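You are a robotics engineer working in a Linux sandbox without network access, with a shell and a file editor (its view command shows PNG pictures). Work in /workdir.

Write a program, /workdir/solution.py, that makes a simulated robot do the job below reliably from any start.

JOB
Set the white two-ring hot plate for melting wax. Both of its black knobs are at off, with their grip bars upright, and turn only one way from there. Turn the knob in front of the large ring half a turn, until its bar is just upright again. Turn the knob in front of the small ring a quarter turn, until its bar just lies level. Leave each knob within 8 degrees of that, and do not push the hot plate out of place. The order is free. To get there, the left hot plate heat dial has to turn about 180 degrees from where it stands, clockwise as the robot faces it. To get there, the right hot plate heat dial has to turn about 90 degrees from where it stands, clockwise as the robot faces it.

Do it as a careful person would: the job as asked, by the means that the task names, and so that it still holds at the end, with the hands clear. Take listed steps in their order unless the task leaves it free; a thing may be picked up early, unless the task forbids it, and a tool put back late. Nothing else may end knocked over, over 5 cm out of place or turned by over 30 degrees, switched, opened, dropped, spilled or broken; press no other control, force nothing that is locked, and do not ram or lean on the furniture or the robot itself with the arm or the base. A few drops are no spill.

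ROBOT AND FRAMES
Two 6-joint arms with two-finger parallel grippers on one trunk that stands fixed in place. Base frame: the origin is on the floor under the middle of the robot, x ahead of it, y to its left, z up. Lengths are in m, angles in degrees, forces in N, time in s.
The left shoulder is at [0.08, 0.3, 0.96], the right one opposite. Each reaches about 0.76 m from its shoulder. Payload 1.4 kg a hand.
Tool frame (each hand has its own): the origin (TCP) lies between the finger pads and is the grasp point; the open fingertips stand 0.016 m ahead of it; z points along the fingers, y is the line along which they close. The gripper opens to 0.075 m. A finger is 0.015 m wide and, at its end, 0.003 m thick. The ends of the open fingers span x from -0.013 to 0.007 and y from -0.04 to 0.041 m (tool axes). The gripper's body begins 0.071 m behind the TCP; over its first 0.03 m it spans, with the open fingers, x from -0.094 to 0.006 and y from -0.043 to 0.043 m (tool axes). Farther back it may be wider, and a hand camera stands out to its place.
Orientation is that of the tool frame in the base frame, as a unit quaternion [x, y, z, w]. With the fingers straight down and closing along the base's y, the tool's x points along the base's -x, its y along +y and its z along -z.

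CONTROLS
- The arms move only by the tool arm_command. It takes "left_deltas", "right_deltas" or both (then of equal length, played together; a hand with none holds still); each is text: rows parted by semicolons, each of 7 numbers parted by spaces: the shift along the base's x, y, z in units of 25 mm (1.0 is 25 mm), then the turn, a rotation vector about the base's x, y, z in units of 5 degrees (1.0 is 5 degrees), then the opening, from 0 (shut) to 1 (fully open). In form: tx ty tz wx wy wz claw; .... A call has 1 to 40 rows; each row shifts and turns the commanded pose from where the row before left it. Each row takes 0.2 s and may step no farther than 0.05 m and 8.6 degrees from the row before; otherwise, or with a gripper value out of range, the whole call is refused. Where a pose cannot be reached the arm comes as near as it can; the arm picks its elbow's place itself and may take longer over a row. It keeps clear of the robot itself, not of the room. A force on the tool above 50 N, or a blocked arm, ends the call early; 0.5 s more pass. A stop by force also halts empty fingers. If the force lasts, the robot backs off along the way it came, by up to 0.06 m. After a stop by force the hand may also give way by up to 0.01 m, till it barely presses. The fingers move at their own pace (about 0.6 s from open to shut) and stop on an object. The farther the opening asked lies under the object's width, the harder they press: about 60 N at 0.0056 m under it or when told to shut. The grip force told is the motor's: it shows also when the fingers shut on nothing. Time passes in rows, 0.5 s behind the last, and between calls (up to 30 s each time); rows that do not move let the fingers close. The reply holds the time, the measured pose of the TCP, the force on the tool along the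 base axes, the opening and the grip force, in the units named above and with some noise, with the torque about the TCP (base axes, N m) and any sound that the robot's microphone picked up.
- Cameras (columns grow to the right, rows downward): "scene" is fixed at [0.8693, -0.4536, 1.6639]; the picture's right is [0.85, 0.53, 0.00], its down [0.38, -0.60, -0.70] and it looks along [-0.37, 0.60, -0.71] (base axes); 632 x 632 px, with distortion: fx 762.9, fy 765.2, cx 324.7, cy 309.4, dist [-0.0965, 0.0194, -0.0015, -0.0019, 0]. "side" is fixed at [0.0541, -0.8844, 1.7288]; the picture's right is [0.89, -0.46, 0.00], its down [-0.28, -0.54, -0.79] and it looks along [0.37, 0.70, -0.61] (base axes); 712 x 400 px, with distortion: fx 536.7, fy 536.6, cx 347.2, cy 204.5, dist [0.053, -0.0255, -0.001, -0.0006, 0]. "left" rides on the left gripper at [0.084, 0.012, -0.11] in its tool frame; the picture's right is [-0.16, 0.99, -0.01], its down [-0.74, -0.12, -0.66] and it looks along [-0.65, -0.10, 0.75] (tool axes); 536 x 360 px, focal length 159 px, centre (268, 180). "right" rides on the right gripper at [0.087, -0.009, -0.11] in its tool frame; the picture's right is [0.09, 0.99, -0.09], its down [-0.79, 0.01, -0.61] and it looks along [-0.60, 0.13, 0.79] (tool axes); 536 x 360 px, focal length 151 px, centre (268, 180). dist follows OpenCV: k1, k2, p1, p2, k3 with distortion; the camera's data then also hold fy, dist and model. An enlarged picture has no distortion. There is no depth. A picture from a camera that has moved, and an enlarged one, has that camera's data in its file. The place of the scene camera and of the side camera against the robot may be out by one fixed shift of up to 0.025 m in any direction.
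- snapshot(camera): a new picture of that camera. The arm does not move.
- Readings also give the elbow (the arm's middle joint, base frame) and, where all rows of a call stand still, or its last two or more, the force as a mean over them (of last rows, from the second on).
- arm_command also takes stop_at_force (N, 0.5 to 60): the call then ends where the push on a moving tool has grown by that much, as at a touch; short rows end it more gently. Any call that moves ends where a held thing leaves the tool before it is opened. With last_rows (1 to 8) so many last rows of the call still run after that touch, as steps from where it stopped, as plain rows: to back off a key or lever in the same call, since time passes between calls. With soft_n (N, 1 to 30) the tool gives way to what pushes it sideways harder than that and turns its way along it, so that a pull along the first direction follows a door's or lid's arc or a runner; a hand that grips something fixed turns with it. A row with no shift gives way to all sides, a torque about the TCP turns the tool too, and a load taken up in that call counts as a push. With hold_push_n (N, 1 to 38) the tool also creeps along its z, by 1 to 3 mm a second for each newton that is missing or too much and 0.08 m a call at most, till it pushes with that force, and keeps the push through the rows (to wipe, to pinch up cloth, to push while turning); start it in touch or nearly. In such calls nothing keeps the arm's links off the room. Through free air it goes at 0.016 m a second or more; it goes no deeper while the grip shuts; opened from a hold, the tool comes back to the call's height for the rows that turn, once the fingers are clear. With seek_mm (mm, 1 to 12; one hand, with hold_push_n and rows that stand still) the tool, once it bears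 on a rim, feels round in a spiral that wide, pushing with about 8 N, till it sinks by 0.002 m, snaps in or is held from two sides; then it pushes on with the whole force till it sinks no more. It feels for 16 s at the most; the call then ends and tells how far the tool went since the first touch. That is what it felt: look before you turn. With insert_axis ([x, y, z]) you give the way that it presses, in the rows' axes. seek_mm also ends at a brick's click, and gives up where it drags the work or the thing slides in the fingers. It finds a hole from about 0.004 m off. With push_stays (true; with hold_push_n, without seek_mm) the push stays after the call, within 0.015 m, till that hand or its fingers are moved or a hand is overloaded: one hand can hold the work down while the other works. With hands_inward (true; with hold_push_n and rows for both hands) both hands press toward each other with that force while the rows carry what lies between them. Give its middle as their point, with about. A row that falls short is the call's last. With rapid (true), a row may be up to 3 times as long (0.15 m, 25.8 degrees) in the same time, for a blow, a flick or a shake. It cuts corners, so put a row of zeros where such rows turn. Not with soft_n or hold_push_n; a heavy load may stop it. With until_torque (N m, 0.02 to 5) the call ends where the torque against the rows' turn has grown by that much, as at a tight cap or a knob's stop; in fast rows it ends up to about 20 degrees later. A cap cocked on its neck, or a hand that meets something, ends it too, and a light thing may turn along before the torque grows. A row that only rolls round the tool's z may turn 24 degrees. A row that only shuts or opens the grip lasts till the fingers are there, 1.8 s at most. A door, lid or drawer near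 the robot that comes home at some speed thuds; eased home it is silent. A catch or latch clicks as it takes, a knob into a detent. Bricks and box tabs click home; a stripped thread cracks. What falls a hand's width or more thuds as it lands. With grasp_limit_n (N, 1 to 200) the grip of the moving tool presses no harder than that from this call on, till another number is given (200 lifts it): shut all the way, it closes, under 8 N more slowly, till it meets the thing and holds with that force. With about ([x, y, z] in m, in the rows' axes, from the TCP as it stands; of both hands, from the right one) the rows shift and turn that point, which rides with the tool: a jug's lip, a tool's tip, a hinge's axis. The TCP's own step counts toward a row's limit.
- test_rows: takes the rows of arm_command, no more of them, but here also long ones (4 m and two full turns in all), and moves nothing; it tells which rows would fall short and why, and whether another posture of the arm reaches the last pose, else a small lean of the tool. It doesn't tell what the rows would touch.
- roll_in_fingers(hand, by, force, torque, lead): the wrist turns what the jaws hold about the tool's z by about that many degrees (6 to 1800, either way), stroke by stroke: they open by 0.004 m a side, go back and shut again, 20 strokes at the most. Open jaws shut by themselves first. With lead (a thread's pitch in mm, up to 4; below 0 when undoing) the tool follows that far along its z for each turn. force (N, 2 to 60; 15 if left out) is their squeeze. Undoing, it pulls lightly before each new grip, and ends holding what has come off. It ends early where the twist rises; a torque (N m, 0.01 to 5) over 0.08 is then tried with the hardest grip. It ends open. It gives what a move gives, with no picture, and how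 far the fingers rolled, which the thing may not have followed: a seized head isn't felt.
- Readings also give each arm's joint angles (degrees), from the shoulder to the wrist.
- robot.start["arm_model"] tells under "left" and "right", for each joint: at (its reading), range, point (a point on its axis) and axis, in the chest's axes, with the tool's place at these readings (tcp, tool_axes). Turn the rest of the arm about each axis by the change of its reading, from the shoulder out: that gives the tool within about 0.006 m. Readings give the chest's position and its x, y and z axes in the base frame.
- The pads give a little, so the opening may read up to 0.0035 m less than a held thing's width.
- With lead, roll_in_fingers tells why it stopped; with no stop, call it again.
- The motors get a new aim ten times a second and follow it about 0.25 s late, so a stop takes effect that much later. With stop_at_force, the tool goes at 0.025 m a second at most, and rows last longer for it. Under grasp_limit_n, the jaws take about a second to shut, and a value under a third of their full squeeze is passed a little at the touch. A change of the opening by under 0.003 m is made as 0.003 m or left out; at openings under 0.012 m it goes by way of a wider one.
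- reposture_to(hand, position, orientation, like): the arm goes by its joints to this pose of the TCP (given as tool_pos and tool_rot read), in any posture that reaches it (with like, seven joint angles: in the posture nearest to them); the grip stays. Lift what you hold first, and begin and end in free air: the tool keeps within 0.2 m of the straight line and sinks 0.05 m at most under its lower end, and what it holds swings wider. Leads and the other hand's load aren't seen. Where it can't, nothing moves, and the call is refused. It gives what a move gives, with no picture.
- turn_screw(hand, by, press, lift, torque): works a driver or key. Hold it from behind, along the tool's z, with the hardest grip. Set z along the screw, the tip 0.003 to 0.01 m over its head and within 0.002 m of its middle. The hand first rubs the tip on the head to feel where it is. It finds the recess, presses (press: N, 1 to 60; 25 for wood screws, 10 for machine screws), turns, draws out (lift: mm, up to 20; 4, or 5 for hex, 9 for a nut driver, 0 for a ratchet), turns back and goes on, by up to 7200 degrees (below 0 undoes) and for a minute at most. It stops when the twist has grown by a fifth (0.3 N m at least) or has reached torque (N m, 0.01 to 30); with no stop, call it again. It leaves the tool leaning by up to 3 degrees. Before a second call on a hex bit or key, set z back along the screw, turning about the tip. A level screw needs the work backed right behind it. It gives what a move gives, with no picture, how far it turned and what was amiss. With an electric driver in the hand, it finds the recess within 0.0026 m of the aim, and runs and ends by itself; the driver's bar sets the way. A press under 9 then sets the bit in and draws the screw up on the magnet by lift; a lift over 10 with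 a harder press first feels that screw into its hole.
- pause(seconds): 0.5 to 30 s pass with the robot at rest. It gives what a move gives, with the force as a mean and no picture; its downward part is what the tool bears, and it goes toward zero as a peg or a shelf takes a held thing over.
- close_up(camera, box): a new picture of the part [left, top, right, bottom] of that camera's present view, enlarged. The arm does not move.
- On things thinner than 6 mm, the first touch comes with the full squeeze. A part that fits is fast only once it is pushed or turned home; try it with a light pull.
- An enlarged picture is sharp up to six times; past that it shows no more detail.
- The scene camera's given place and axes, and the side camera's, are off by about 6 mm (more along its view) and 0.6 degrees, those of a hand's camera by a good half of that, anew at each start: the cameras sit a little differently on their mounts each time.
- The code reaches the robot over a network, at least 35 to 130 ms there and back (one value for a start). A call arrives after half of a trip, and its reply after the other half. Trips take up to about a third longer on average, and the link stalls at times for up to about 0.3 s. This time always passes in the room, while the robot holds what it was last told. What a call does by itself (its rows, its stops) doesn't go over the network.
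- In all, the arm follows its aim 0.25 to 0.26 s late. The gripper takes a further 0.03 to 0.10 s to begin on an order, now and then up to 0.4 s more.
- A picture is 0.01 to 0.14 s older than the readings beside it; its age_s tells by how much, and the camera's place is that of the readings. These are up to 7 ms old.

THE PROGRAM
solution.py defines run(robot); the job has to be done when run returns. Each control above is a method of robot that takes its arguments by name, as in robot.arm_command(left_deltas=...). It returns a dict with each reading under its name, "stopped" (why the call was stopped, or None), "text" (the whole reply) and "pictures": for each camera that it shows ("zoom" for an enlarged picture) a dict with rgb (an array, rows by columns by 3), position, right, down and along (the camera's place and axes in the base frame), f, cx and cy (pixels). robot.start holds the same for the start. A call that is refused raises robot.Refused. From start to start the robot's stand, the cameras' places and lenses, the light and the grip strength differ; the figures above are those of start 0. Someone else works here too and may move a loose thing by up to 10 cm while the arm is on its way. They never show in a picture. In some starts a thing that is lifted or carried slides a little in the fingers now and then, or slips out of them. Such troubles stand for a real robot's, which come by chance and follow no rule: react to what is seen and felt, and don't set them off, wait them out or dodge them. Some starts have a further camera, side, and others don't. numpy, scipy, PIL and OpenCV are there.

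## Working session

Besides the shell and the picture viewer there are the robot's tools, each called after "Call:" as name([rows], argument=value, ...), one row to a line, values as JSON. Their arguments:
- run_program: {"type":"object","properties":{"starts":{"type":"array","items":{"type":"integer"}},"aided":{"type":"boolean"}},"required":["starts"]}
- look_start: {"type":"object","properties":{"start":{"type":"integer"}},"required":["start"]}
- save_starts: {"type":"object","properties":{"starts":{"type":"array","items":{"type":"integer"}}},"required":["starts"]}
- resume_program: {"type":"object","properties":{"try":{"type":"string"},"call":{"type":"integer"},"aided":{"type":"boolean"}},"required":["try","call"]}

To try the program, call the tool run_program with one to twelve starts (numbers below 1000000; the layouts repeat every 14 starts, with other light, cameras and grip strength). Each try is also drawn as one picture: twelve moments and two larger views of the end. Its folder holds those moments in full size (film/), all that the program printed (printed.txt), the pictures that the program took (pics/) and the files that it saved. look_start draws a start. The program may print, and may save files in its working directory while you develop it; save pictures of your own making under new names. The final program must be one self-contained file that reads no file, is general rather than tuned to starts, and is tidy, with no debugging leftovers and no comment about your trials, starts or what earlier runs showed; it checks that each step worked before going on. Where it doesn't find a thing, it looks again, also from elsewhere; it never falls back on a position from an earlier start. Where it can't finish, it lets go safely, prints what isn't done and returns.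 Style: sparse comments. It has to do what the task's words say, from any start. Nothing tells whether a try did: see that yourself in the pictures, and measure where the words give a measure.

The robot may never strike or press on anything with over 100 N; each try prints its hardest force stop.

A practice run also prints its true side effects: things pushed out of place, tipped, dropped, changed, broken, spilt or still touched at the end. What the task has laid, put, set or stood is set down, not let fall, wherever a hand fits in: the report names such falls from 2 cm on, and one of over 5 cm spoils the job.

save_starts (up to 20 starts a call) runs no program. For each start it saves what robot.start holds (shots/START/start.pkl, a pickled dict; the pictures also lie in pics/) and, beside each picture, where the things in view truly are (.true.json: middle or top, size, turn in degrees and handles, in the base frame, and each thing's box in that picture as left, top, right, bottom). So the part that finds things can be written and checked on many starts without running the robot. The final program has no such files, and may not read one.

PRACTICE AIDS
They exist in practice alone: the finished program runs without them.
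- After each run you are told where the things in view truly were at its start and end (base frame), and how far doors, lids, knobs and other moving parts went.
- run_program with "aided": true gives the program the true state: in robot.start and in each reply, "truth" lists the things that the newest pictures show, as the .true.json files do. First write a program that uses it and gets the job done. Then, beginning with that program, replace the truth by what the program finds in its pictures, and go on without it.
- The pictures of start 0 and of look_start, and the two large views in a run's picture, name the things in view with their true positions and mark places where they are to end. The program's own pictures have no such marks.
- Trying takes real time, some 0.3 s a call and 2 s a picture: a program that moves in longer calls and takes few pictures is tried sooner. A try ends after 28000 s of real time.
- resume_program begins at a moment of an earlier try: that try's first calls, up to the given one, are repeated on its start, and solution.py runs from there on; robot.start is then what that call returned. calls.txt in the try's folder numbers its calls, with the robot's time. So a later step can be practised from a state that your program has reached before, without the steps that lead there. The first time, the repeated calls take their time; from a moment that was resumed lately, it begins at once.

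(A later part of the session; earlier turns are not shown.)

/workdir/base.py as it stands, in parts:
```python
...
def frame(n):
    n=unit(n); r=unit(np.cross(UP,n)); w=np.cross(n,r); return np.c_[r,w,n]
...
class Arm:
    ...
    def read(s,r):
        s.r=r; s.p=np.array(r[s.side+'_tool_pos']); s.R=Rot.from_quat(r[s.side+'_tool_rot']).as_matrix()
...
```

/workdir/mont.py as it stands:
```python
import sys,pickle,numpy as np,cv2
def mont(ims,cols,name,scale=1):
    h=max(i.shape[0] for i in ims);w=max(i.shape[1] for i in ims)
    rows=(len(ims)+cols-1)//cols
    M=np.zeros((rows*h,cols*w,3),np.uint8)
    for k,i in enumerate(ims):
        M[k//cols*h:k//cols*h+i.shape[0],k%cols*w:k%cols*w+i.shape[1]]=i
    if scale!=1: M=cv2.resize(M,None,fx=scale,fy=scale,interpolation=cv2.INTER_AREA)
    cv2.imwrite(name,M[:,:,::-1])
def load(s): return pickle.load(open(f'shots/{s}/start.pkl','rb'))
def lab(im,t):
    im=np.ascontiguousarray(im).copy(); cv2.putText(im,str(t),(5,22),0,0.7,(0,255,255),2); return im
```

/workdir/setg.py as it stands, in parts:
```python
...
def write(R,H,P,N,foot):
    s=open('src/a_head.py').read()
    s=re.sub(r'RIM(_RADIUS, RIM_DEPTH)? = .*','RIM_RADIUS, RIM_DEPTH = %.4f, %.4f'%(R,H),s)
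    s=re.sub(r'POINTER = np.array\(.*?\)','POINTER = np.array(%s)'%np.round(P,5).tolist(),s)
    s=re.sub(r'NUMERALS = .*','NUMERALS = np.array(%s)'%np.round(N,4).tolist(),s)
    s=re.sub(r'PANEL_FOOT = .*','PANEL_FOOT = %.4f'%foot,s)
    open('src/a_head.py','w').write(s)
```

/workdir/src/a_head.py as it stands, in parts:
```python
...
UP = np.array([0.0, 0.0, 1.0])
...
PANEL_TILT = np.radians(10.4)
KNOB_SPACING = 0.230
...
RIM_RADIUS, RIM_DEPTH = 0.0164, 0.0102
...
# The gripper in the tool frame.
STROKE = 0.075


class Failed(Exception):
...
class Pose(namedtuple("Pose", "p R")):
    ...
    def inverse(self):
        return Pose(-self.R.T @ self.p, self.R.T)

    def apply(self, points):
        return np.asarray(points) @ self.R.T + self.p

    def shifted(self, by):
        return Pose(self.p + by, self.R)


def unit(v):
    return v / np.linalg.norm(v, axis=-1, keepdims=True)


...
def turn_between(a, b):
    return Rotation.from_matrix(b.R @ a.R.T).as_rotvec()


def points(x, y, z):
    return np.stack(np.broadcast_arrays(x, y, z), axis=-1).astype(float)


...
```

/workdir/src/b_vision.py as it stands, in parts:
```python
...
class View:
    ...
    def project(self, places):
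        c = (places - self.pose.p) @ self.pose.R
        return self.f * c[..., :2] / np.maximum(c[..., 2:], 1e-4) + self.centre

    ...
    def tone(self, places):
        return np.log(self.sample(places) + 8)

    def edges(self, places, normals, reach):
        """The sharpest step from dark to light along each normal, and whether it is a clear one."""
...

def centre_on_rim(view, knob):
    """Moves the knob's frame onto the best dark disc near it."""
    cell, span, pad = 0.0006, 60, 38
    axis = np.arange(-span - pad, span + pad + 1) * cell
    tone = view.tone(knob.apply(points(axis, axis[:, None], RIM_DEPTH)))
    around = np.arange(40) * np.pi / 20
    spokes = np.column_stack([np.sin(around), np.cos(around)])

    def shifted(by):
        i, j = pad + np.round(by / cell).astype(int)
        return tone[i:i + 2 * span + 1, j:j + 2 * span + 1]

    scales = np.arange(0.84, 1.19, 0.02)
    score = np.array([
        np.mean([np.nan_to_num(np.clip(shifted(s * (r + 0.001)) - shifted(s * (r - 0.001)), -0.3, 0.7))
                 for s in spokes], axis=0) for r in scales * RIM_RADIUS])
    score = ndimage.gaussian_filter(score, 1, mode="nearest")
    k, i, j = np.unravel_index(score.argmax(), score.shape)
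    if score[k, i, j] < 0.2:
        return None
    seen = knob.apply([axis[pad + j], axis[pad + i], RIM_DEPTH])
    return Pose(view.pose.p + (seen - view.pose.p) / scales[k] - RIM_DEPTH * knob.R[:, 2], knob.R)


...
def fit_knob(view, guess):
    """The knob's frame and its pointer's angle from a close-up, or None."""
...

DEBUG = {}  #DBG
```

View /workdir/v/m1.png

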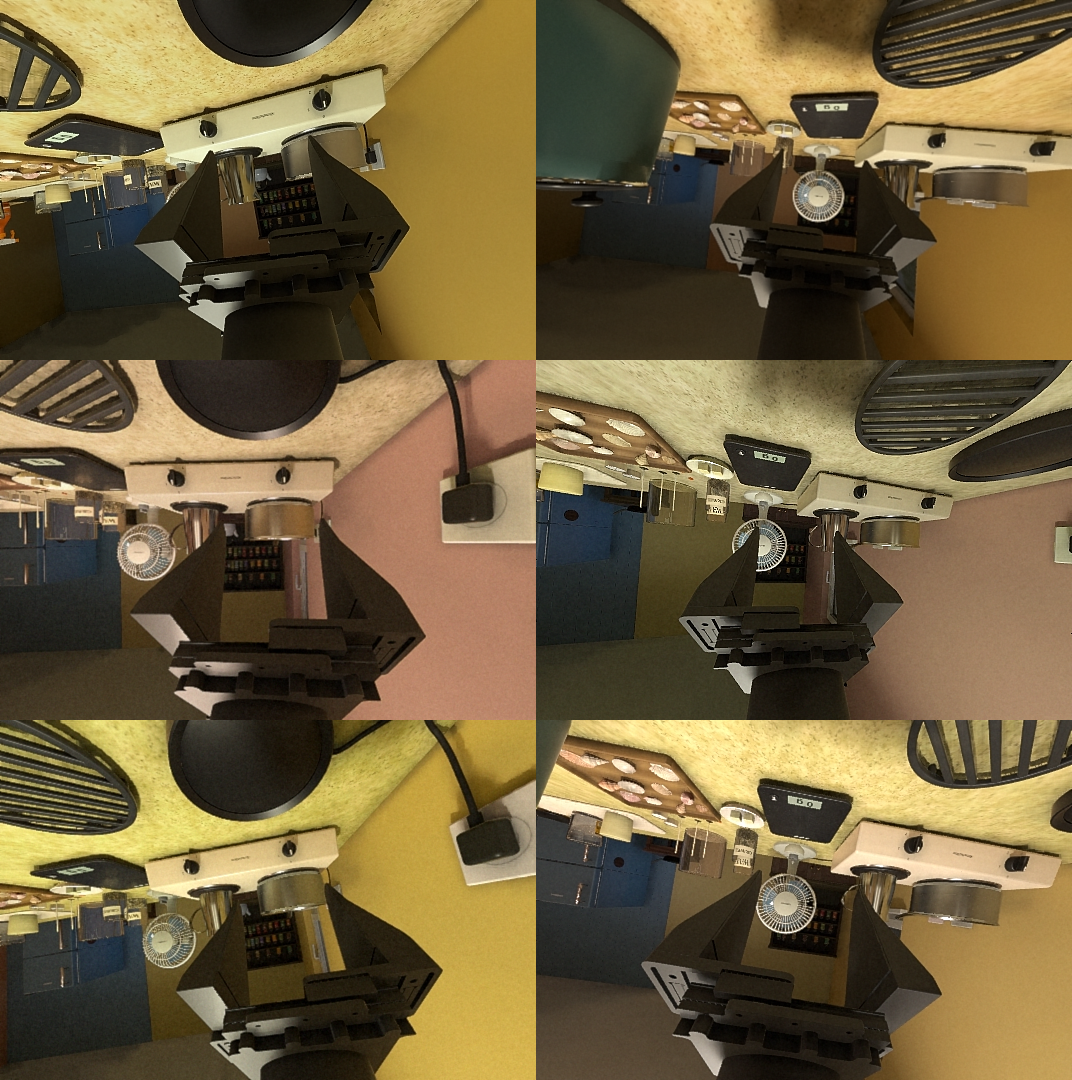

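View /workdir/v/m2.png

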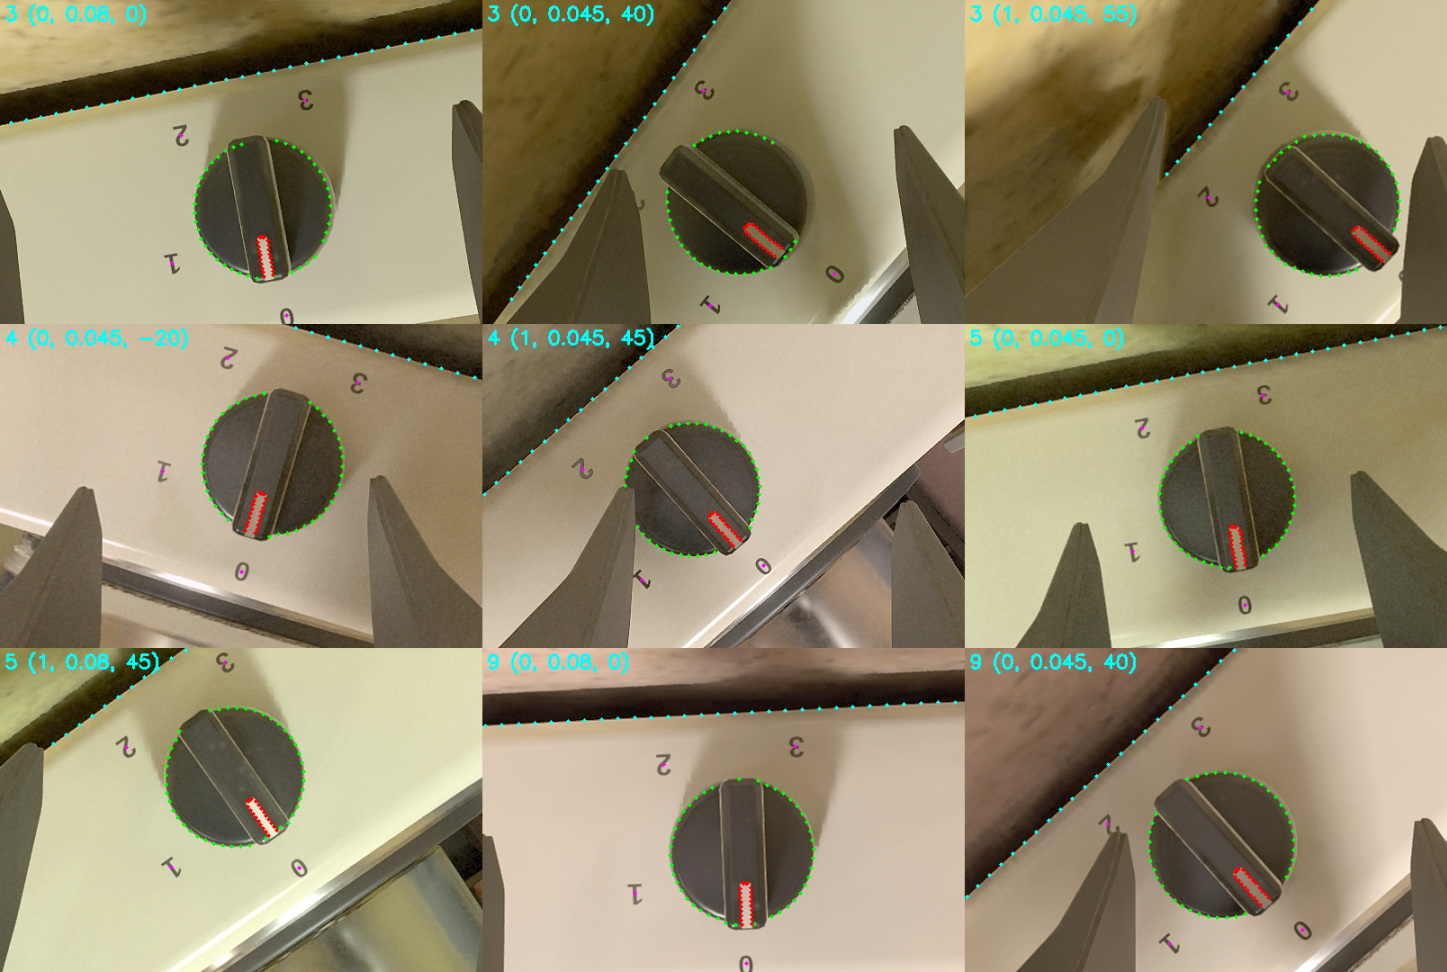

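```bash
cd /workdir && cat > t4.py <<'E'
import pickle
exec(open('src/a_head.py').read()+open('src/b_vision.py').read())
from mont import mont,lab
ims=[]
for s,tag in ((5,(0,0.045,0)),(4,(0,0.045,-20)),(9,(0,0.045,0)),(9,(1,0.045,45))):
    d=pickle.load(open(f'runs/004_start{s}/data.pkl','rb'))
    e=[e for e in d['D'] if e['tag']==tag][0]
    v=View(e['zoom'][0]); T=Pose(e['p'],e['R']); w=e['w']
    print(T.inverse().apply(v.pose.p), len(e['zoom']), v.f)
    im=(255*(e['zoom'][0]['rgb']/255.)**0.5).astype(np.uint8)
    im=cv2.resize(im,None,fx=1.5,fy=1.5,interpolation=cv2.INTER_CUBIC)
    for sg in(-1,1):
        P=np.array([[-0.03,0,-0.013],[-0.005,0,0.016],[0.006,0,0.016],[0.006,0.003,0.016],[0.006,0.007,-0.01]])
        P[:,1]=sg*(P[:,1]+w/2)
        uv=(v.project(T.apply(P))+0.5)*1.5-0.5
        cv2.polylines(im,[np.round(uv).astype(np.int32)],False,(0,255,0),1)
    ims.append(im)
mont(ims,2,'v/m1.png')
E
python t4.py
```

```text
[ 0.08135219  0.00201807 -0.10856979] 1 822.5
[ 0.08125405  0.01225102 -0.10683573] 1 804.8
[ 0.08560023  0.00372472 -0.11001649] 1 838.3
[ 0.08072092 -0.00561678 -0.1090518 ] 1 816.6
```

View /workdir/v/m1.png

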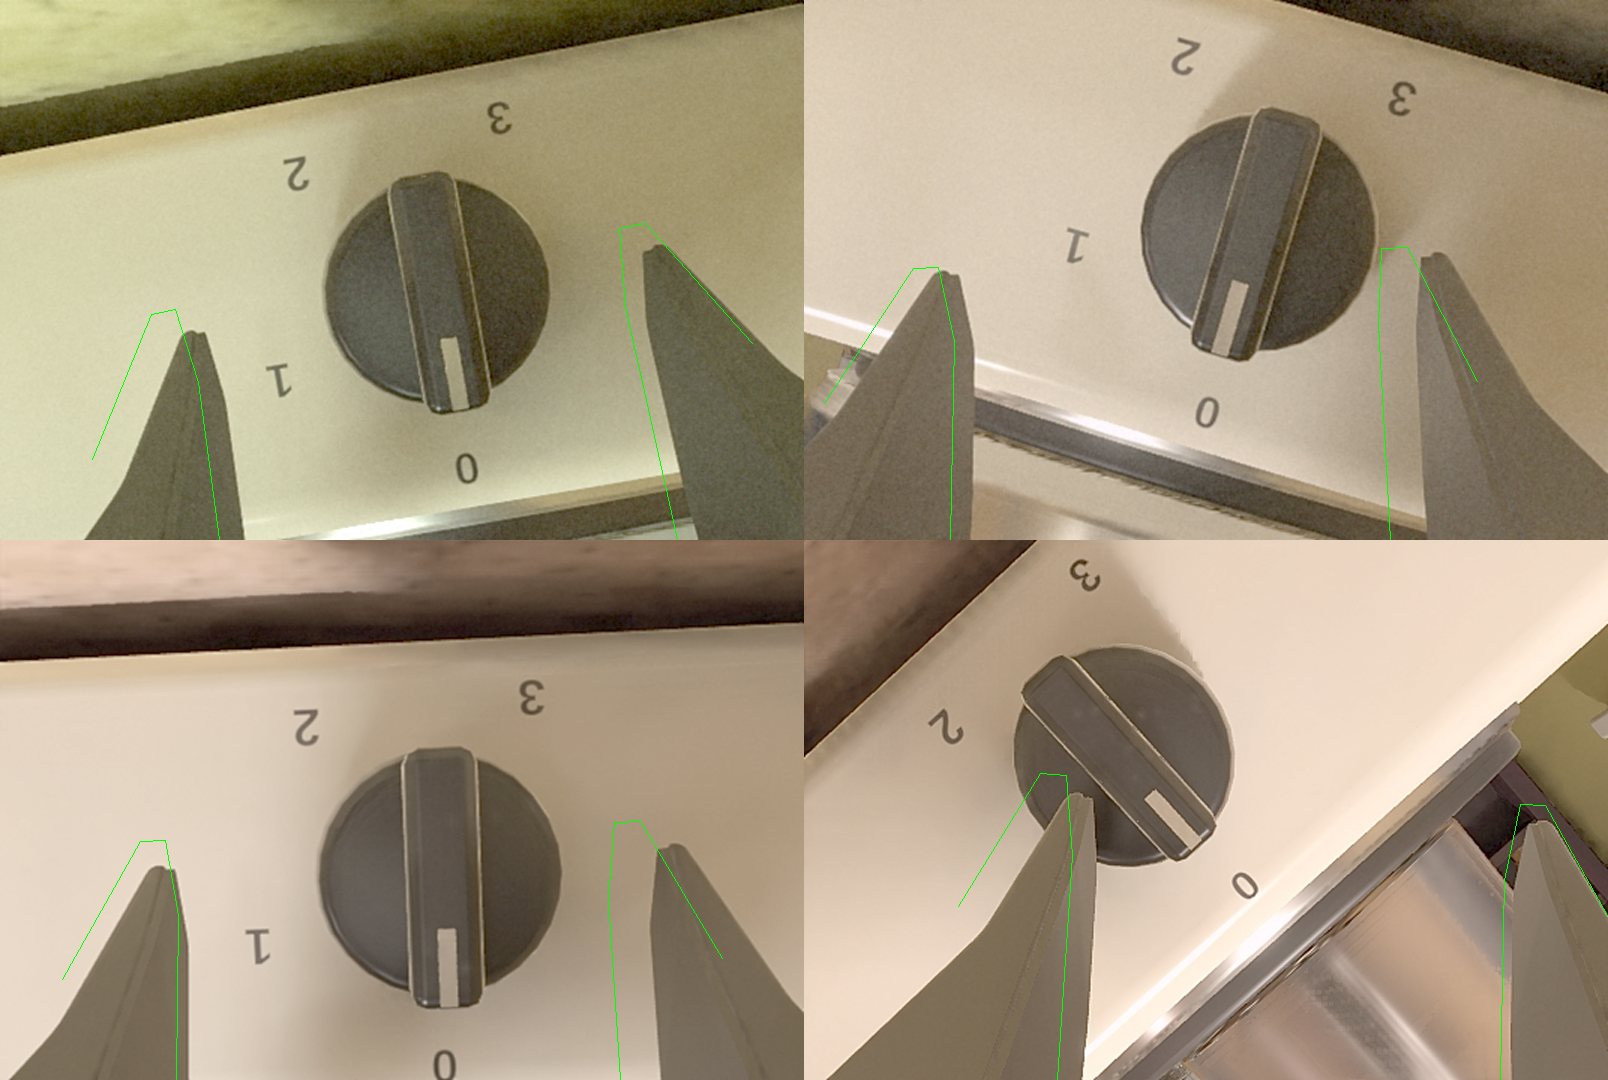

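```bash
cd /workdir && python - <<'E'
s=open('src/a_head.py').read()
s=s.replace('''STROKE = 0.075
''','''STROKE = 0.075
FINGERTIP = np.array([[-0.0185, 0, 0.0], [-0.005, 0, 0.016], [0.004, 0, 0.016], [0.004, 0.0028, 0.016], [0.005, 0.007, -0.01]])
''')
open('src/a_head.py','w').write(s)
s=open('src/b_vision.py').read()
s=s.replace('''DEBUG = {}  #DBG''','''def finger_outline(view, tool, width):
    places, normals = [], []
    for side in (-1, 1):
        corners = tool.apply((FINGERTIP + [0, width / 2, 0]) * [1, side, 1])
        for a, b, count in zip(corners, corners[1:], (8, 4, 4, 9)):
            places.append(a + (b - a) * np.linspace(0.2, 0.85, count)[:, None])
            normals.append(side * unit(np.cross(b - a, places[-1] - view.pose.p)))
    return np.vstack(places), np.vstack(normals)


def mount_error(view, tool, width):
    """How far the camera sits from its stated place, told by the fingertips; None if unclear."""
    places, normals = finger_outline(view, tool, width)
    along = unit(tool.p - view.pose.p)
    axes = np.array([tool.R[:, 1], np.cross(along, tool.R[:, 1]), along])
    across, deep = np.arange(-16, 17) * 0.0006, np.arange(-7, 8) * 0.002
    shifts = points(across, across[:, None], deep[:, None, None]).reshape(-1, 1, 3) @ axes
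    step = view.tone(places + shifts + 0.0006 * normals) - view.tone(places + shifts - 0.0006 * normals)
    shift = shifts[np.nan_to_num(np.clip(step, -0.2, 0.5)).mean(axis=1).argmax(), 0]
    for reach in (0.001, 0.0005):
        seen, clear = view.edges(places + shift, normals, reach)
        tangents = np.cross(normals, places - view.pose.p)
        sheets = unit(np.cross(seen - view.pose.p, tangents))
        fit = least_squares(lambda x: clear * ((places + x * 1e-3 - seen) * sheets).sum(axis=1) / 1e-4,
                            shift * 1e3, loss="cauchy")
        shift = fit.x * 1e-3
    matched = (clear & (abs(fit.fun) < 4)).reshape(2, -1).mean(axis=1)
    DEBUG.update(seen=seen, clear=clear, res=fit.fun, matched=matched, shift=-shift @ tool.R)  #DBG
    return -shift @ tool.R if matched.min() >= 0.6 and matched.mean() >= 0.75 else None


DEBUG = {}  #DBG''')
open('src/b_vision.py','w').write(s)
E
cat > t5.py <<'E'
import pickle,time
exec(open('src/a_head.py').read()+open('src/b_vision.py').read())
from mont import mont,lab,load
np.set_printoptions(precision=2,suppress=True,linewidth=160)
S=[]
for s in (3,4,5,9):
    d=pickle.load(open(f'runs/004_start{s}/data.pkl','rb'))
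    for e in d['D']:
        if e['tag']=='look': continue
        v=View(e['zoom'][0]); T=Pose(e['p'],e['R']); t=time.time()
        r=mount_error(v,T,e['w'])
        print(s,e['tag'],r is not None,DEBUG['shift']*1000,DEBUG['matched'],np.median(abs(DEBUG['res'])).round(2),'%.2f'%(time.time()-t))
        if r is not None: S.append((v,T,e['w'],DEBUG['seen'],DEBUG['clear'],-r))
F0=FINGERTIP.copy()
def setf(x):
    FINGERTIP[:]=F0; FINGERTIP[0,0]+=x[0]*1e-3; FINGERTIP[1,0]+=x[1]*1e-3; FINGERTIP[3,1]+=x[2]*1e-3; FINGERTIP[4,1]+=x[3]*1e-3; FINGERTIP[0,1]+=x[4]*1e-3; FINGERTIP[2,1]+=x[5]*1e-3;FINGERTIP[4,0]+=x[6]*1e-3
def res(x):
    setf(x); o=[x[:7]/3]
    for i,(v,T,w,seen,clear,sh) in enumerate(S):
        p,n=finger_outline(v,T.shifted(T.R@(sh+x[7+3*i:10+3*i]*1e-3)),w)
        o.append(clear*((p-seen)*n).sum(1)/1e-4)
    return np.concatenate(o)
f=least_squares(res,np.zeros(7+3*len(S)),loss='soft_l1'); setf(f.x); print(FINGERTIP*1000,np.median(abs(f.fun)))
print(-(np.array([s[-1] for s in S])*1000+f.x[7:].reshape(-1,3)))
E
python t5.py
```

```text
3 (0, 0.08, 0) False [-3.3  -0.28 -0.61] [0.32 0.56] 0.06 0.16
3 (0, 0.045, 0) True [-3.53  0.03 -0.12] [0.76 0.96] 0.49 0.13
3 (0, 0.045, -20) True [-3.7   0.11 -0.13] [0.84 1.  ] 0.61 0.12
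3 (0, 0.045, 40) True [-3.74 -0.01 -0.15] [0.8  0.96] 0.6 0.12
3 (1, 0.08, 45) False [-8.63 -7.17  7.54] [0.68 0.  ] 0.0 0.12
3 (1, 0.045, 45) False [-7.86 -2.39  6.41] [0.28 0.64] 0.02 0.13
3 (1, 0.045, 55) False [-2.6  -5.4  -1.88] [0.32 0.6 ] 0.0 0.12
4 (0, 0.08, 0) False [-2.72 -3.21  4.52] [0.48 0.28] 0.0 0.12
4 (0, 0.045, 0) True [-4.38 -3.37  4.4 ] [0.92 0.84] 0.55 0.13
4 (0, 0.045, -20) True [-3.8  -3.64  4.27] [0.84 0.92] 0.51 0.13
4 (0, 0.045, 40) True [-3.9  -3.39  4.53] [1.   0.64] 0.47 0.12
4 (1, 0.08, 45) False [  8.21   2.37 -11.64] [0.64 0.2 ] 0.0 0.12
4 (1, 0.045, 45) False [ 1.34  0.49 -0.55] [0.64 0.2 ] 0.0 0.12
4 (1, 0.045, 55) False [1.73 0.21 0.47] [0.96 0.44] 0.17 0.13
5 (0, 0.08, 0) False [ 2.63 -2.36 -1.55] [0.52 0.2 ] 0.0 0.11
5 (0, 0.045, 0) True [ 2.11 -2.67 -1.35] [0.92 1.  ] 0.6 0.11
5 (0, 0.045, -20) True [ 1.8  -2.74 -1.15] [0.96 1.  ] 0.52 0.13
5 (0, 0.045, 40) True [ 1.96 -2.71 -1.03] [0.96 0.64] 0.57 0.12
5 (1, 0.08, 45) False [ -2.66   1.55 -13.91] [0.48 0.12] 0.0 0.12
5 (1, 0.045, 45) False [-3.81 -0.59 -1.96] [0.72 0.16] 0.01 0.12
5 (1, 0.045, 55) False [-5.64 -0.91  1.61] [0.96 0.44] 0.49 0.12
9 (0, 0.08, 0) False [-19.28 -10.73  32.63] [0.4 0. ] 0.0 0.11
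9 (0, 0.045, 0) True [-4.68 -3.11  9.05] [0.92 0.96] 0.64 0.12
9 (0, 0.045, -20) True [-4.99 -3.28  9.  ] [0.8 1. ] 0.63 0.12
9 (0, 0.045, 40) False [-4.67 -3.2   9.53] [0.96 0.56] 0.63 0.11
9 (1, 0.08, 45) False [  7.18  -0.66 -11.41] [0.6  0.24] 0.0 0.11
9 (1, 0.045, 45) False [-8.09 -5.01 14.74] [0.64 0.04] 0.0 0.13
9 (1, 0.045, 55) False [-6.79 -4.77 12.19] [0.76 0.24] 0.03 0.13
[[-20.82  -0.03   0.  ]
 [ -6.75   0.    16.  ]
 [  4.     0.02  16.  ]
 [  4.     2.85  16.  ]
 [  5.21   6.68 -10.  ]] 0.36735255455183297
[[-4.03  0.02  1.23]
 [-4.18  0.1   1.15]
 [-4.22 -0.01  1.14]
 [-4.63 -3.45  4.9 ]
 [-4.06 -3.74  4.81]
 [-4.2  -3.48  5.1 ]
 [ 1.79 -2.6  -0.63]
 [ 1.5  -2.66 -0.47]
 [ 1.7  -2.61 -0.37]
 [-5.14 -3.07 10.18]
 [-5.39 -3.21  9.97]]
```

```bash
cd /workdir && python feas.py; python - <<'E'
import json,numpy as np
np.set_printoptions(precision=3,suppress=True,linewidth=200)
for s in range(20):
    T=json.load(open(f'/workdir/shots/{s}/pics/000_scene.true.json'))['things']
    d={t['name']:t for t in T}
    L=[t for t in T if t['name'].startswith('left hot')]; R=[t for t in T if t['name'].startswith('right hot')]
    print(s,L and np.array(L[0]['pivot']),R and np.array(R[0]['pivot']),L and np.array(L[0]['axis']),[ (n,np.round(t.get('middle',t.get('top')),3).tolist()) for n,t in d.items() if 'trivet' in n])
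E
```

```text
clear    -60  -50  -40  -30  -20  -10    0   10   20   30   40   50   60   70   80   90
10      -11l -20l -28l -34l -38l -40l -39l -37l -32l -26l -18l  -8l   1l   1l  -2l  -6l
15       -4l -12l -18l -23l -26l -27l -27l -24l -20l -15l  -8l   0l   5l   3l  -1l  -4l
20        2l  -3l  -8l -11l -13l -14l -13l -11l  -8l  -3l   1l   8l   7l   5l   0l  -5l
25        8l   4l   1l   0l  -1l  -1l   0l   1l   3l   7l  12l  10c   9l   7l   0l  -5l
30        9c  10c  12l  11l  10l  11l  12l  14l  16l  15c  12c  10c   9c   9c   1l  -7c
35        7p   7p  12c  14c  18c  23c  25l  23c  18c  14c  12c   7p   7p   7p   1l  -8c
40       -2p  -2p  11p  13P  13P  18P  25P  18P  13P  13P  11p  -2p  -2p  -2p  -2p -10c
45      -11p -10p   7p   4P   5P  10P  18P  10P   5P   4P   7p -10p -11p -11p -11p -12c
50      -19p -14p   0P  -3P  -2P   2P  10P   2P  -2P  -3P   0P -14p -19p -19p -19p -19p
55      -28p -18p  -8P -11P  -9P  -4P   4P  -4P  -9P -11P  -8P -18p -28p -28p -28p -28p
0 left  left [0.766 0.194 0.953]
   20     29   22   16   11    6    3    2    1    2    4    8   12   18   24   30   36
   25     15    7    0   -6  -11  -14  -16  -17  -15  -13   -9   -3    3   10   18   25
   30      0   -9  -17  -24  -30  -33  -36  -36  -35  -32  -27  -21  -13   -4    4   12
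   35    -16  -27  -36  -44  -49  -54  -56  -57  -55  -52  -47  -40  -31  -21  -10    0
   40    -34  -46  -56  -64  -70  -74  -77  -77  -76  -73  -68  -60  -51  -39  -26  -14
0 right left [ 0.742 -0.034  0.953]
   20      6   -4  -14  -25  -35  -45  -53  -60  -66  -70  -72  -72  -70  -67  -61  -55
   25     -2  -14  -26  -38  -50  -61  -71  -79  -86  -90  -93  -93  -90  -85  -78  -70
   30    -12  -26  -39  -53  -66  -79  -89  -99 -106 -111 -114 -114 -111 -105  -96  -85
   35    -24  -39  -54  -69  -83  -97 -109 -119 -127 -133 -137 -137 -134 -127 -115 -101
   40    -37  -53  -69  -86 -101 -115 -128 -139 -149 -155 -160 -161 -159 -151 -138 -119
0 right right [ 0.742 -0.034  0.953]
   20    -67  -68  -66  -62  -55  -47  -37  -26  -14   -1   11   23   35   45   54   60
   25    -89  -90  -88  -83  -75  -66  -54  -42  -28  -13    1   15   28   40   50   57
   30   -113 -113 -110 -104  -96  -85  -72  -58  -43  -26  -10    5   20   34   45   53
   35   -138 -138 -134 -127 -117 -105  -91  -75  -58  -41  -23   -5   11   26   38   47
   40   -165 -163 -157 -149 -138 -125 -109  -93  -75  -56  -37  -17    0   16   30   39
1 left  left [0.66  0.399 0.959]
   20    113  107  102   99   97   97   98  101  105  110  117  124  132  140  148  155
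   25     96   89   84   80   78   77   79   82   87   93  100  109  118  128  137  145
   30     78   70   64   60   57   57   59   62   67   74   82   92  103  114  124  134
   35     59   50   43   39   36   36   38   42   47   54   63   74   86   98  111  122
   40     38   28   21   17   15   15   17   21   26   34   43   55   68   82   96  109
1 right left [0.677 0.169 0.959]
   20    127  116  106   95   86   77   69   63   59   56   55   57   60   65   71   78
   25    116  104   92   80   69   59   50   44   38   35   35   36   40   47   55   64
   30    104   91   77   64   51   40   31   23   17   14   13   14   19   27   37   48
   35     91   76   61   46   33   21   11    3   -3   -7   -9   -8   -3    5   18   33
   40     76   60   44   28   14    2   -8  -17  -25  -30  -32  -32  -27  -18   -3   15
1 right right [0.677 0.169 0.959]
   20   -128 -128 -125 -119 -111 -101  -89  -76  -63  -48  -34  -20   -8    2   11   18
   25   -152 -152 -148 -141 -131 -120 -106  -91  -75  -59  -43  -27  -12    0    9   17
   30   -178 -176 -171 -163 -152 -138 -123 -107  -89  -71  -53  -35  -19   -4    6   14
   35   -205 -202 -195 -185 -172 -158 -141 -123 -104  -84  -64  -44  -26  -11    1   10
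   40   -233 -227 -218 -207 -193 -177 -159 -139 -119  -97  -76  -55  -35  -18   -4    4
7 left  left [0.627 0.28  0.944]
   20    170  163  156  151  147  144  142  142  143  146  150  155  161  168  175  181
   25    155  146  139  133  128  124  123  122  124  127  132  138  145  153  161  169
   30    138  128  120  113  108  104  102  102  104  107  112  119  127  137  147  156
   35    120  109  100   93   87   84   81   81   83   86   91   99  108  120  132  142
   40    101   89   80   72   66   62   60   60   61   65   70   78   88  101  115  128
7 right left [0.628 0.05  0.944]
   20    145  133  121  109   96   85   75   66   58   53   50   49   50   54   59   66
   25    137  123  109   95   81   68   57   46   38   32   28   26   28   33   41   50
   30    127  112   96   81   65   51   38   27   17   10    5    3    4   10   20   33
   35    116  100   82   65   49   33   19    6   -3  -12  -18  -21  -20  -15   -3   14
   40    104   86   67   49   31   15    0  -13  -24  -34  -41  -46  -47  -43  -32   -8
7 right right [0.628 0.05  0.944]
   20    -21  -21  -18  -12   -3    6   18   31   45   59   73   87  100  111  120  126
   25    -46  -45  -41  -33  -24  -12    1   15   31   48   64   80   95  108  118  125
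   30    -72  -70  -64  -56  -44  -31  -16    0   17   36   54   72   88  103  114  122
   35    -99  -95  -88  -78  -65  -50  -34  -16    2   22   42   62   80   96  109  117
   40   -127 -121 -111 -100  -86  -70  -52  -32  -12    8   30   51   70   88  102  111
9 left  left [0.698 0.247 0.945]
   20    103   96   89   84   79   76   74   73   73   75   79   83   88   94  101  107
   25     89   80   73   66   61   57   55   54   54   57   60   66   72   80   87   95
   30     73   64   55   48   42   38   35   34   34   37   41   47   55   64   73   82
   35     56   46   36   28   22   17   14   13   14   16   21   28   36   47   58   68
   40     38   26   16    8    1   -3   -6   -7   -6   -4    0    7   16   28   42   54
9 right left [0.694 0.017 0.945]
   20     72   61   50   38   27   16    6   -1   -8  -13  -16  -17  -15  -12   -7    0
   25     64   52   38   25   12    0  -10  -20  -28  -34  -37  -38  -36  -31  -24  -16
   30     55   40   26   11   -3  -16  -29  -39  -48  -55  -59  -61  -59  -53  -43  -32
   35     44   28   12   -4  -19  -34  -48  -60  -70  -77  -82  -85  -83  -77  -65  -49
   40     31   14   -2  -20  -37  -53  -67  -80  -91 -100 -106 -109 -109 -104  -91  -69
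9 right right [0.694 0.017 0.945]
   20    -46  -46  -44  -39  -33  -24  -14   -2    9   22   35   48   59   70   78   84
   25    -68  -69  -66  -61  -53  -43  -31  -18   -4   10   25   39   53   65   74   81
   30    -92  -92  -89  -82  -73  -62  -49  -34  -19   -2   13   30   45   58   69   77
   35   -118 -117 -112 -105  -94  -82  -67  -51  -34  -16    1   19   36   51   63   71
   40   -145 -142 -136 -127 -115 -101  -86  -69  -51  -31  -12    7   25   41   55   64
10 left  left [0.709 0.229 0.957]
   20     83   77   71   66   62   59   58   58   60   63   68   73   79   86   93   99
   25     68   60   53   48   43   40   39   39   41   45   50   56   64   72   80   88
   30     52   43   35   28   24   20   19   19   22   25   31   38   47   57   67   76
   35     35   24   15    8    3    0   -1    0    1    5   11   19   29   40   52   63
   40     16    4   -4  -11  -17  -20  -22  -21  -19  -15   -9    0   10   23   37   49
10 right left [0.689 0.    0.957]
   20     66   55   44   33   23   13    4   -2   -8  -12  -14  -14  -12   -8   -2    4
   25     57   45   32   19    7   -3  -13  -22  -28  -33  -35  -35  -32  -26  -19  -10
   30     46   32   18    4   -8  -21  -32  -41  -49  -54  -57  -57  -54  -47  -37  -26
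   35     35   19    3  -11  -26  -39  -51  -62  -70  -76  -80  -80  -77  -70  -57  -42
   40     22    5  -11  -28  -44  -58  -71  -82  -92  -99 -103 -104 -102  -95  -81  -60
10 right right [0.689 0.    0.957]
   20    -48  -48  -45  -40  -32  -23  -11    0   14   28   42   56   69   80   89   96
   25    -72  -72  -68  -62  -53  -42  -29  -14    0   16   33   48   63   76   86   94
   30    -97  -96  -92  -84  -74  -61  -46  -30  -13    4   22   39   56   71   82   91
   35   -124 -122 -115 -106  -94  -80  -64  -47  -28   -9   10   29   47   64   77   86
   40   -152 -147 -139 -128 -115 -100  -83  -64  -44  -23   -2   18   38   55   70   79
(array([-36.2147,   1.323 ,   0.    ,  91.0138,  87.4527,  89.7051,  35.8704]), np.float64(0.403388484933042)) [-36.2, 1.4, 0.0, 90.8, 87.6, 89.7, -35.9]
(array([-36.1492,   1.1817,   0.    ,  91.0257,  86.9742,  90.5374, -36.153 ]), np.float64(0.40335500661906465)) [-36.2, 1.2, 0.0, 90.7, 87.2, 90.5, -36.2]Traceback (most recent call last):
  File "<stdin>", line 7, in <module>
    return _wrapfunc(a, 'round', decimals=decimals, out=out)
    return _wrapit(obj, method, *args, **kwds)
    result = getattr(arr, method)(*args, **kwds)
TypeError: unsupported operand type(s) for *: 'NoneType' and 'float'
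```

```bash
cd /workdir && ls runs; python - <<'E'
import json,pickle,glob,numpy as np
np.set_printoptions(precision=3,suppress=True,linewidth=200)
from mont import load
d=load(0); print(d['arm_model']['left']['range'], list(d.keys()))
for r in sorted(glob.glob('runs/00[78]*')):
    D=pickle.load(open(r+'/data.pkl','rb')); out=[l for l in open(r+'/printed.txt') if 'OUT' in l]
    print(r,[o.strip() for o in out])
    print(sorted((round(np.degrees(e['qc'][2]),1).item(),round(np.degrees(e['q'][2]),1).item(),i) for i,e in enumerate(D))[:14])
for s in range(20):
    T={}
    for f in glob.glob(f'/workdir/shots/{s}/pics/*.true.json'):
        for t in json.load(open(f))['things']: T[t['name']]=t
    L=T.get('left hot plate heat dial');R=T.get('right hot plate heat dial')
    tr=[t for n,t in T.items() if 'trivet' in n]
    if s==0: print(tr)
    print(s,L and np.array(L['pivot']),R and np.array(R['pivot']),L and np.array(L['axis']),[t.get('middle') or t.get('position') or t.get('centre') for t in tr])
E
```

```text
002_start15
002_start6
003_start15
004_start3
004_start4
004_start5
004_start9
005_start0
005_start14
005_start28
006_start28
007_start14
008_start14
[[-148.0, 173.0], [-88.0, 118.0], [0.0, 0.0], [2.0, 175.0], [-88.0, 88.0], [2.0, 178.0], [-118.0, 118.0]] ['stopped', 'text', 'clock', 'left_tool_pos', 'left_tool_rot', 'left_wrist_force', 'left_torque', 'left_gripper_width', 'left_gripper_force', 'left_joint angles', 'left_elbow', 'right_tool_pos', 'right_tool_rot', 'right_wrist_force', 'right_torque', 'right_gripper_width', 'right_gripper_force', 'right_joint angles', 'right_elbow', 'chest position', 'chest axes', 'pictures', 'arm_model']
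runs/007_start14 []
[(0.0, 0.4, 15), (0.0, 2.9, 25), (0.0, 3.0, 28), (0.0, 3.8, 27), (0.0, 5.0, 26), (0.0, 8.9, 21), (0.0, 10.0, 24), (0.0, 12.7, 22), (0.0, 21.1, 32), (0.0, 21.6, 29), (0.0, 21.7, 31), (0.0, 22.0, 30), (0.0, 23.9, 80), (0.0, 24.5, 79)]
runs/008_start14 []
[(26.4, 28.3, 27), (27.4, 25.9, 28), (30.4, 32.5, 26), (31.6, 31.7, 32), (32.1, 33.4, 25), (32.8, 33.1, 31), (33.4, 33.2, 30), (33.9, 35.3, 15), (35.1, 36.0, 80), (35.7, 35.5, 79), (35.7, 35.6, 29), (36.2, 36.3, 21), (36.4, 37.6, 98), (36.8, 37.3, 24)]
[{'name': 'trivet', 'centre': [0.499, -0.165, 0.92], 'size': [0.18, 0.18, 0.018], 'yaw': -135.0, 'tilt': 0, 'foot_top_z': [0.911, 0.929], 'box': [0, 283, 99, 317]}]
0 [0.766 0.194 0.953] [ 0.742 -0.034  0.953] [-0.98  0.1   0.18] [[0.499, -0.165, 0.92]]
1 [0.66  0.399 0.959] [0.677 0.169 0.959] [-0.98 -0.08  0.18] [[0.448, 0.102, 0.927]]
2 [0.646 0.297 0.949] [0.661 0.067 0.949] [-0.98 -0.07  0.18] [[0.496, -0.038, 0.917]]
3 [0.643 0.309 0.958] [0.653 0.079 0.958] [-0.98 -0.04  0.18] [[0.422, -0.074, 0.926]]
4 [0.682 0.208 0.955] [ 0.657 -0.021  0.955] [-0.98  0.11  0.18] [[0.436, -0.044, 0.922]]
5 [0.668 0.24  0.947] [0.66  0.01  0.947] [-0.98  0.03  0.18] [[0.427, -0.04, 0.915]]
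6 [0.663 0.403 0.948] [0.685 0.174 0.948] [-0.98 -0.09  0.18] [[0.465, 0.016, 0.916]]
7 [0.627 0.28  0.944] [0.628 0.05  0.944] [-0.98  0.    0.18] [[0.4, -0.066, 0.911]]
8 [0.664 0.25  0.96 ] [0.654 0.02  0.96 ] [-0.98  0.04  0.18] [[0.456, -0.008, 0.927]]
9 [0.698 0.247 0.945] [0.694 0.017 0.945] [-0.98  0.02  0.18] [[0.503, -0.122, 0.913]]
10 [0.709 0.229 0.957] [0.689 0.    0.957] [-0.98  0.09  0.18] [[0.455, -0.04, 0.924]]
11 [0.654 0.261 0.952] [0.643 0.032 0.952] [-0.98  0.05  0.18] [[0.43, -0.021, 0.92]]
12 [0.693 0.249 0.949] [0.688 0.02  0.949] [-0.98  0.02  0.18] [[0.523, -0.062, 0.916]]
13 [0.692 0.226 0.943] [ 0.674 -0.003  0.943] [-0.98  0.08  0.18] [[0.444, -0.059, 0.911]]
14 [0.766 0.194 0.953] [ 0.742 -0.034  0.953] [-0.98  0.1   0.18] [[0.499, -0.165, 0.92]]
15 [0.66  0.399 0.959] [0.677 0.169 0.959] [-0.98 -0.08  0.18] [[0.448, 0.102, 0.927]]
16 [0.646 0.297 0.949] [0.661 0.067 0.949] [-0.98 -0.07  0.18] [[0.496, -0.038, 0.917]]
17 [0.643 0.309 0.958] [0.653 0.079 0.958] [-0.98 -0.04  0.18] [[0.422, -0.074, 0.926]]
18 [0.682 0.208 0.955] [ 0.657 -0.021  0.955] [-0.98  0.11  0.18] [[0.436, -0.044, 0.922]]
19 [0.668 0.24  0.947] [0.66  0.01  0.947] [-0.98  0.03  0.18] [[0.427, -0.04, 0.915]]
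```

```bash
cd /workdir && python - <<'E'
import re
s=open('src/a_head.py').read()
s=re.sub(r'# The gripper in the tool frame.*?\n\n\nclass Failed', '''# The gripper in the tool frame; a finger's y counts outward from its pad.
FULL_OPENING, WORK_OPENING = 0.075, 0.048
FINGERTIP = np.array([[-20.8, 0, 0], [-6.8, 0, 16], [4, 0, 16], [4, 2.85, 16], [5.2, 6.7, -10]]) / 1000
FINGER = np.array([[6, 3, 17], [-7, 3, 17], [6, 7, -10], [-30, 6, -11], [-50, 15, -35], [-50, 24, -50],
                   [6, 24, -50], [6, 24, -70], [-94, 24, -50], [-94, 24, -70]]) / 1000
CAMERA, CAMERA_RADIUS = np.array([0.093, 0.008, -0.12]), 0.016
PINCH, PINCH_DEPTH = np.array([-0.005, 0, 0.016]), 0.004
GRIP_FORCE = 25

# How far each joint stays behind its command through friction.
JOINT_SLACK = np.radians([0.23, 0.77, 0.44, 0.30, 0.23, 0.44])


class Failed''', s, flags=re.S)
open('src/a_head.py','w').write(s)
s=open('src/b_vision.py').read()
s=s.replace('''def centre_on_rim(''','''def panel_axes(right):
    right = unit(right)
    front = unit(np.cross(right, UP))
    out = np.cos(PANEL_TILT) * front + np.sin(PANEL_TILT) * np.cross(front, right)
    return np.column_stack([right, np.cross(out, right), out])


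def knob_pairs(view, count=3):
    """Rough frames of pairs of dark discs that lie side by side on a light ground, the best first."""
    cell = 0.002
    across, down = np.arange(0.4, -0.4, -cell), np.arange(0.0, -0.32, -cell)
    apart = round(KNOB_SPACING / cell)
    ring = [(round(12.5 * np.sin(a)), round(15 * np.cos(a))) for a in np.arange(12) * np.pi / 6]
    found = []
    for distance in 0.2 * 1.03 ** np.arange(38):
        plane = view.pose.p + points(distance, across, down[:, None])
        tone = view.tone(plane)
        middle = cv2.blur(np.nan_to_num(tone, nan=6), (11, 11))
        ground = cv2.blur(np.nan_to_num(tone), (3, 3))
        around = np.sort([np.roll(ground, by, (0, 1)) for by in ring], axis=0)
        disc = around[:4].mean(axis=0) - middle
        score = np.minimum(disc[:, :-apart], ndimage.maximum_filter(disc, (33, 3))[:, apart:])
        for i, j in np.argwhere((score > 0.25) & (score == ndimage.maximum_filter(score, 15))):
            rows, columns = slice(max(i - 20, 0), i + 21), np.arange(max(j - 5, 0), min(j + 6, score.shape[1]))
            pair = [plane[rows, c].reshape(-1, 3)[disc[rows, c].argmax()] for c in (columns, columns + apart)]
            strip = np.percentile(view.tone(np.linspace(*pair, 41)[7:-7]), 25)
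            found.append((min(score[i, j], strip - middle[i, j]), np.array(pair)))
    pairs, rays = [], []
    for score, pair in sorted(found, key=lambda entry: -entry[0]):
        ray = unit(pair - view.pose.p)
        if score > 0.25 and all(abs(ray - other).max() > 0.05 for other in rays):
            rays.append(ray)
            axes = panel_axes(pair[1] - pair[0])
            pair = view.pose.p + (pair - view.pose.p) * KNOB_SPACING / np.linalg.norm(pair[1] - pair[0])
            pairs.append([Pose(p - RIM_DEPTH * axes[:, 2], axes) for p in pair])
    return pairs[:count]


def centre_on_rim(''')
open('src/b_vision.py','w').write(s)
E
cat > t6.py <<'E'
import pickle,time
exec(open('src/a_head.py').read()+open('src/b_vision.py').read())
np.set_printoptions(precision=1,suppress=True,linewidth=160)
for s in (3,4,5,9):
    d=pickle.load(open(f'runs/004_start{s}/data.pkl','rb'))
    for e in d['D']:
        if e['tag']!='look': continue
        t=time.time(); P=knob_pairs(View(e['wide'])); print(s,e['side'],len(P),'%.2f'%(time.time()-t))
        for pr in P:
            print('   ',[(k.p-T)*1000 for k,T in zip(pr,d['P'])],np.degrees(turn_between(Pose(0,d['F']),pr[0])))
        if P:
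            for k,z,T in zip(P[0],e['zoom'],d['P']):
                r=fit_knob(View(z),k)
                print('      ',r and ((r[0].p-T)*1000,np.degrees(turn_between(Pose(0,d['F']),r[0])),round(r[1],1)),np.array(DEBUG.get('counts')))
E
python t6.py
```

```text
3 left 3 0.45
    [array([20.3, 10.5,  4.1]), array([10.3, 11.6, 26.6])] [-5.6 -0.1 -2.5]
    [array([-120.7,  -30.9,   49.8]), array([-130.7,  -30. ,   70. ])] [-5.1 -0.1 -2.5]
    [array([ 41.7, -99.5, 139. ]), array([ 31.7, -98.1, 114. ])] [ 6.2  0.2 -2.5]
       (array([ 1.2,  5.8, 13.8]), array([-2.8, -7. ,  3.6]), np.float64(-0.8)) [25 23 31  5]
       (array([11.6,  5.2, 27.7]), array([-3. , -5.4,  7. ]), np.float64(0.1)) [19 23  6  6]
3 right 3 0.40
    [array([  76.5, -517.5,  107. ]), array([  66.5, -517.1,  119.6])] [-3.2 -0.  -2.5]
    [array([-162.5, -232.2,   61. ]), array([-172.5, -231.3,   40.1])] [ 5.2  0.1 -2.5]
    [array([ 101.6, -375.1,  136.6]), array([  91.6, -375. ,  128.7])] [ 2.   0.1 -2.5]
4 left 3 0.45
    [array([-16.2,  10.2, -10.7]), array([  8.8,   9.3, -18.7])] [ 2.  -0.1  6.2]
    [array([-171.5,   10.4,   40.4]), array([-146.5,    9.5,   36.3])] [ 1.  -0.   6.2]
    [array([-36.8, -86. , 124.5]), array([-11.8, -80.5,  70.5])] [13.6 -0.7  6.2]
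       (array([  0.5,   9. , -16.1]), array([-0.4, -1.3,  0.5]), np.float64(-0.8)) [28 23 31  7]
       None [ 5  7 31  0]
4 right 3 0.45
    [array([-149.5, -300.1,   45.1]), array([-124.5, -300.9,   52.5])] [-1.8  0.1  6.2]
    [array([ -18.1, -512.1,   63.7]), array([   6.9, -513. ,   71.5])] [-1.9  0.1  6.2]
    [array([-166.2, -402.3,  115.7]), array([-141.2, -401.3,   85.7])] [ 7.5 -0.4  6.2]
5 left 3 0.45
    [array([6.2, 0.1, 1.3]), array([14.2,  0.1, -2.7])] [1. 0. 2.]
    [array([-21.6, -97.5, 140. ]), array([-13.6, -92.3,  91.8])] [12.1 -0.2  2. ]
    [array([111.8, 110.4, 138. ]), array([119.8, 110.4, 140. ])] [-0.5  0.   2. ]
       (array([11.3, -0.4,  1. ]), array([-0.1, -3.6, -0.9]), np.float64(-1.8)) [22 23 31  7]
       None [24 23  0  3]
5 right 3 0.45
    [array([  17.8, -493.5,   66.8]), array([  25.8, -492.4,   88.7])] [-5.5  0.1  2. ]
    [array([-129.3, -298.9,   35.5]), array([-121.3, -296.9,   65.7])] [-7.5  0.2  2. ]
    [array([-109.9, -403.9,  126.8]), array([-101.9, -402.9,  105.1])] [ 5.4 -0.1  2. ]
9 left 3 0.43
    [array([-4.3, -4.8, 10.2]), array([-0.3, -4.8, 12.2])] [-0.5  0.   1. ]
    [array([ -38.9, -101.4,  128.6]), array([-34.9, -99.9, 102.1])] [ 6.6 -0.   1. ]
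    [array([ 86.7, 112.2, 130.6]), array([ 90.7, 112.2, 128.6])] [0.5 0.  1. ]
       (array([ 0.1, -6.5, 11.3]), array([-1.1, -4.1, -1.2]), np.float64(-1.3)) [25 23 31  7]
       None [19 23  0  3]
9 right 3 0.43
    [array([  20.9, -517.9,   50.8]), array([  24.9, -517.5,   63.7])] [-3.2  0.1  1. ]
    [array([-131.5, -415.8,  116.3]), array([-127.5, -414.4,   91.4])] [ 6.2 -0.   1. ]
    [array([-133.2, -311.9,   32.6]), array([-129.2, -310.5,   57.2])] [-6.1  0.1  1. ]
```

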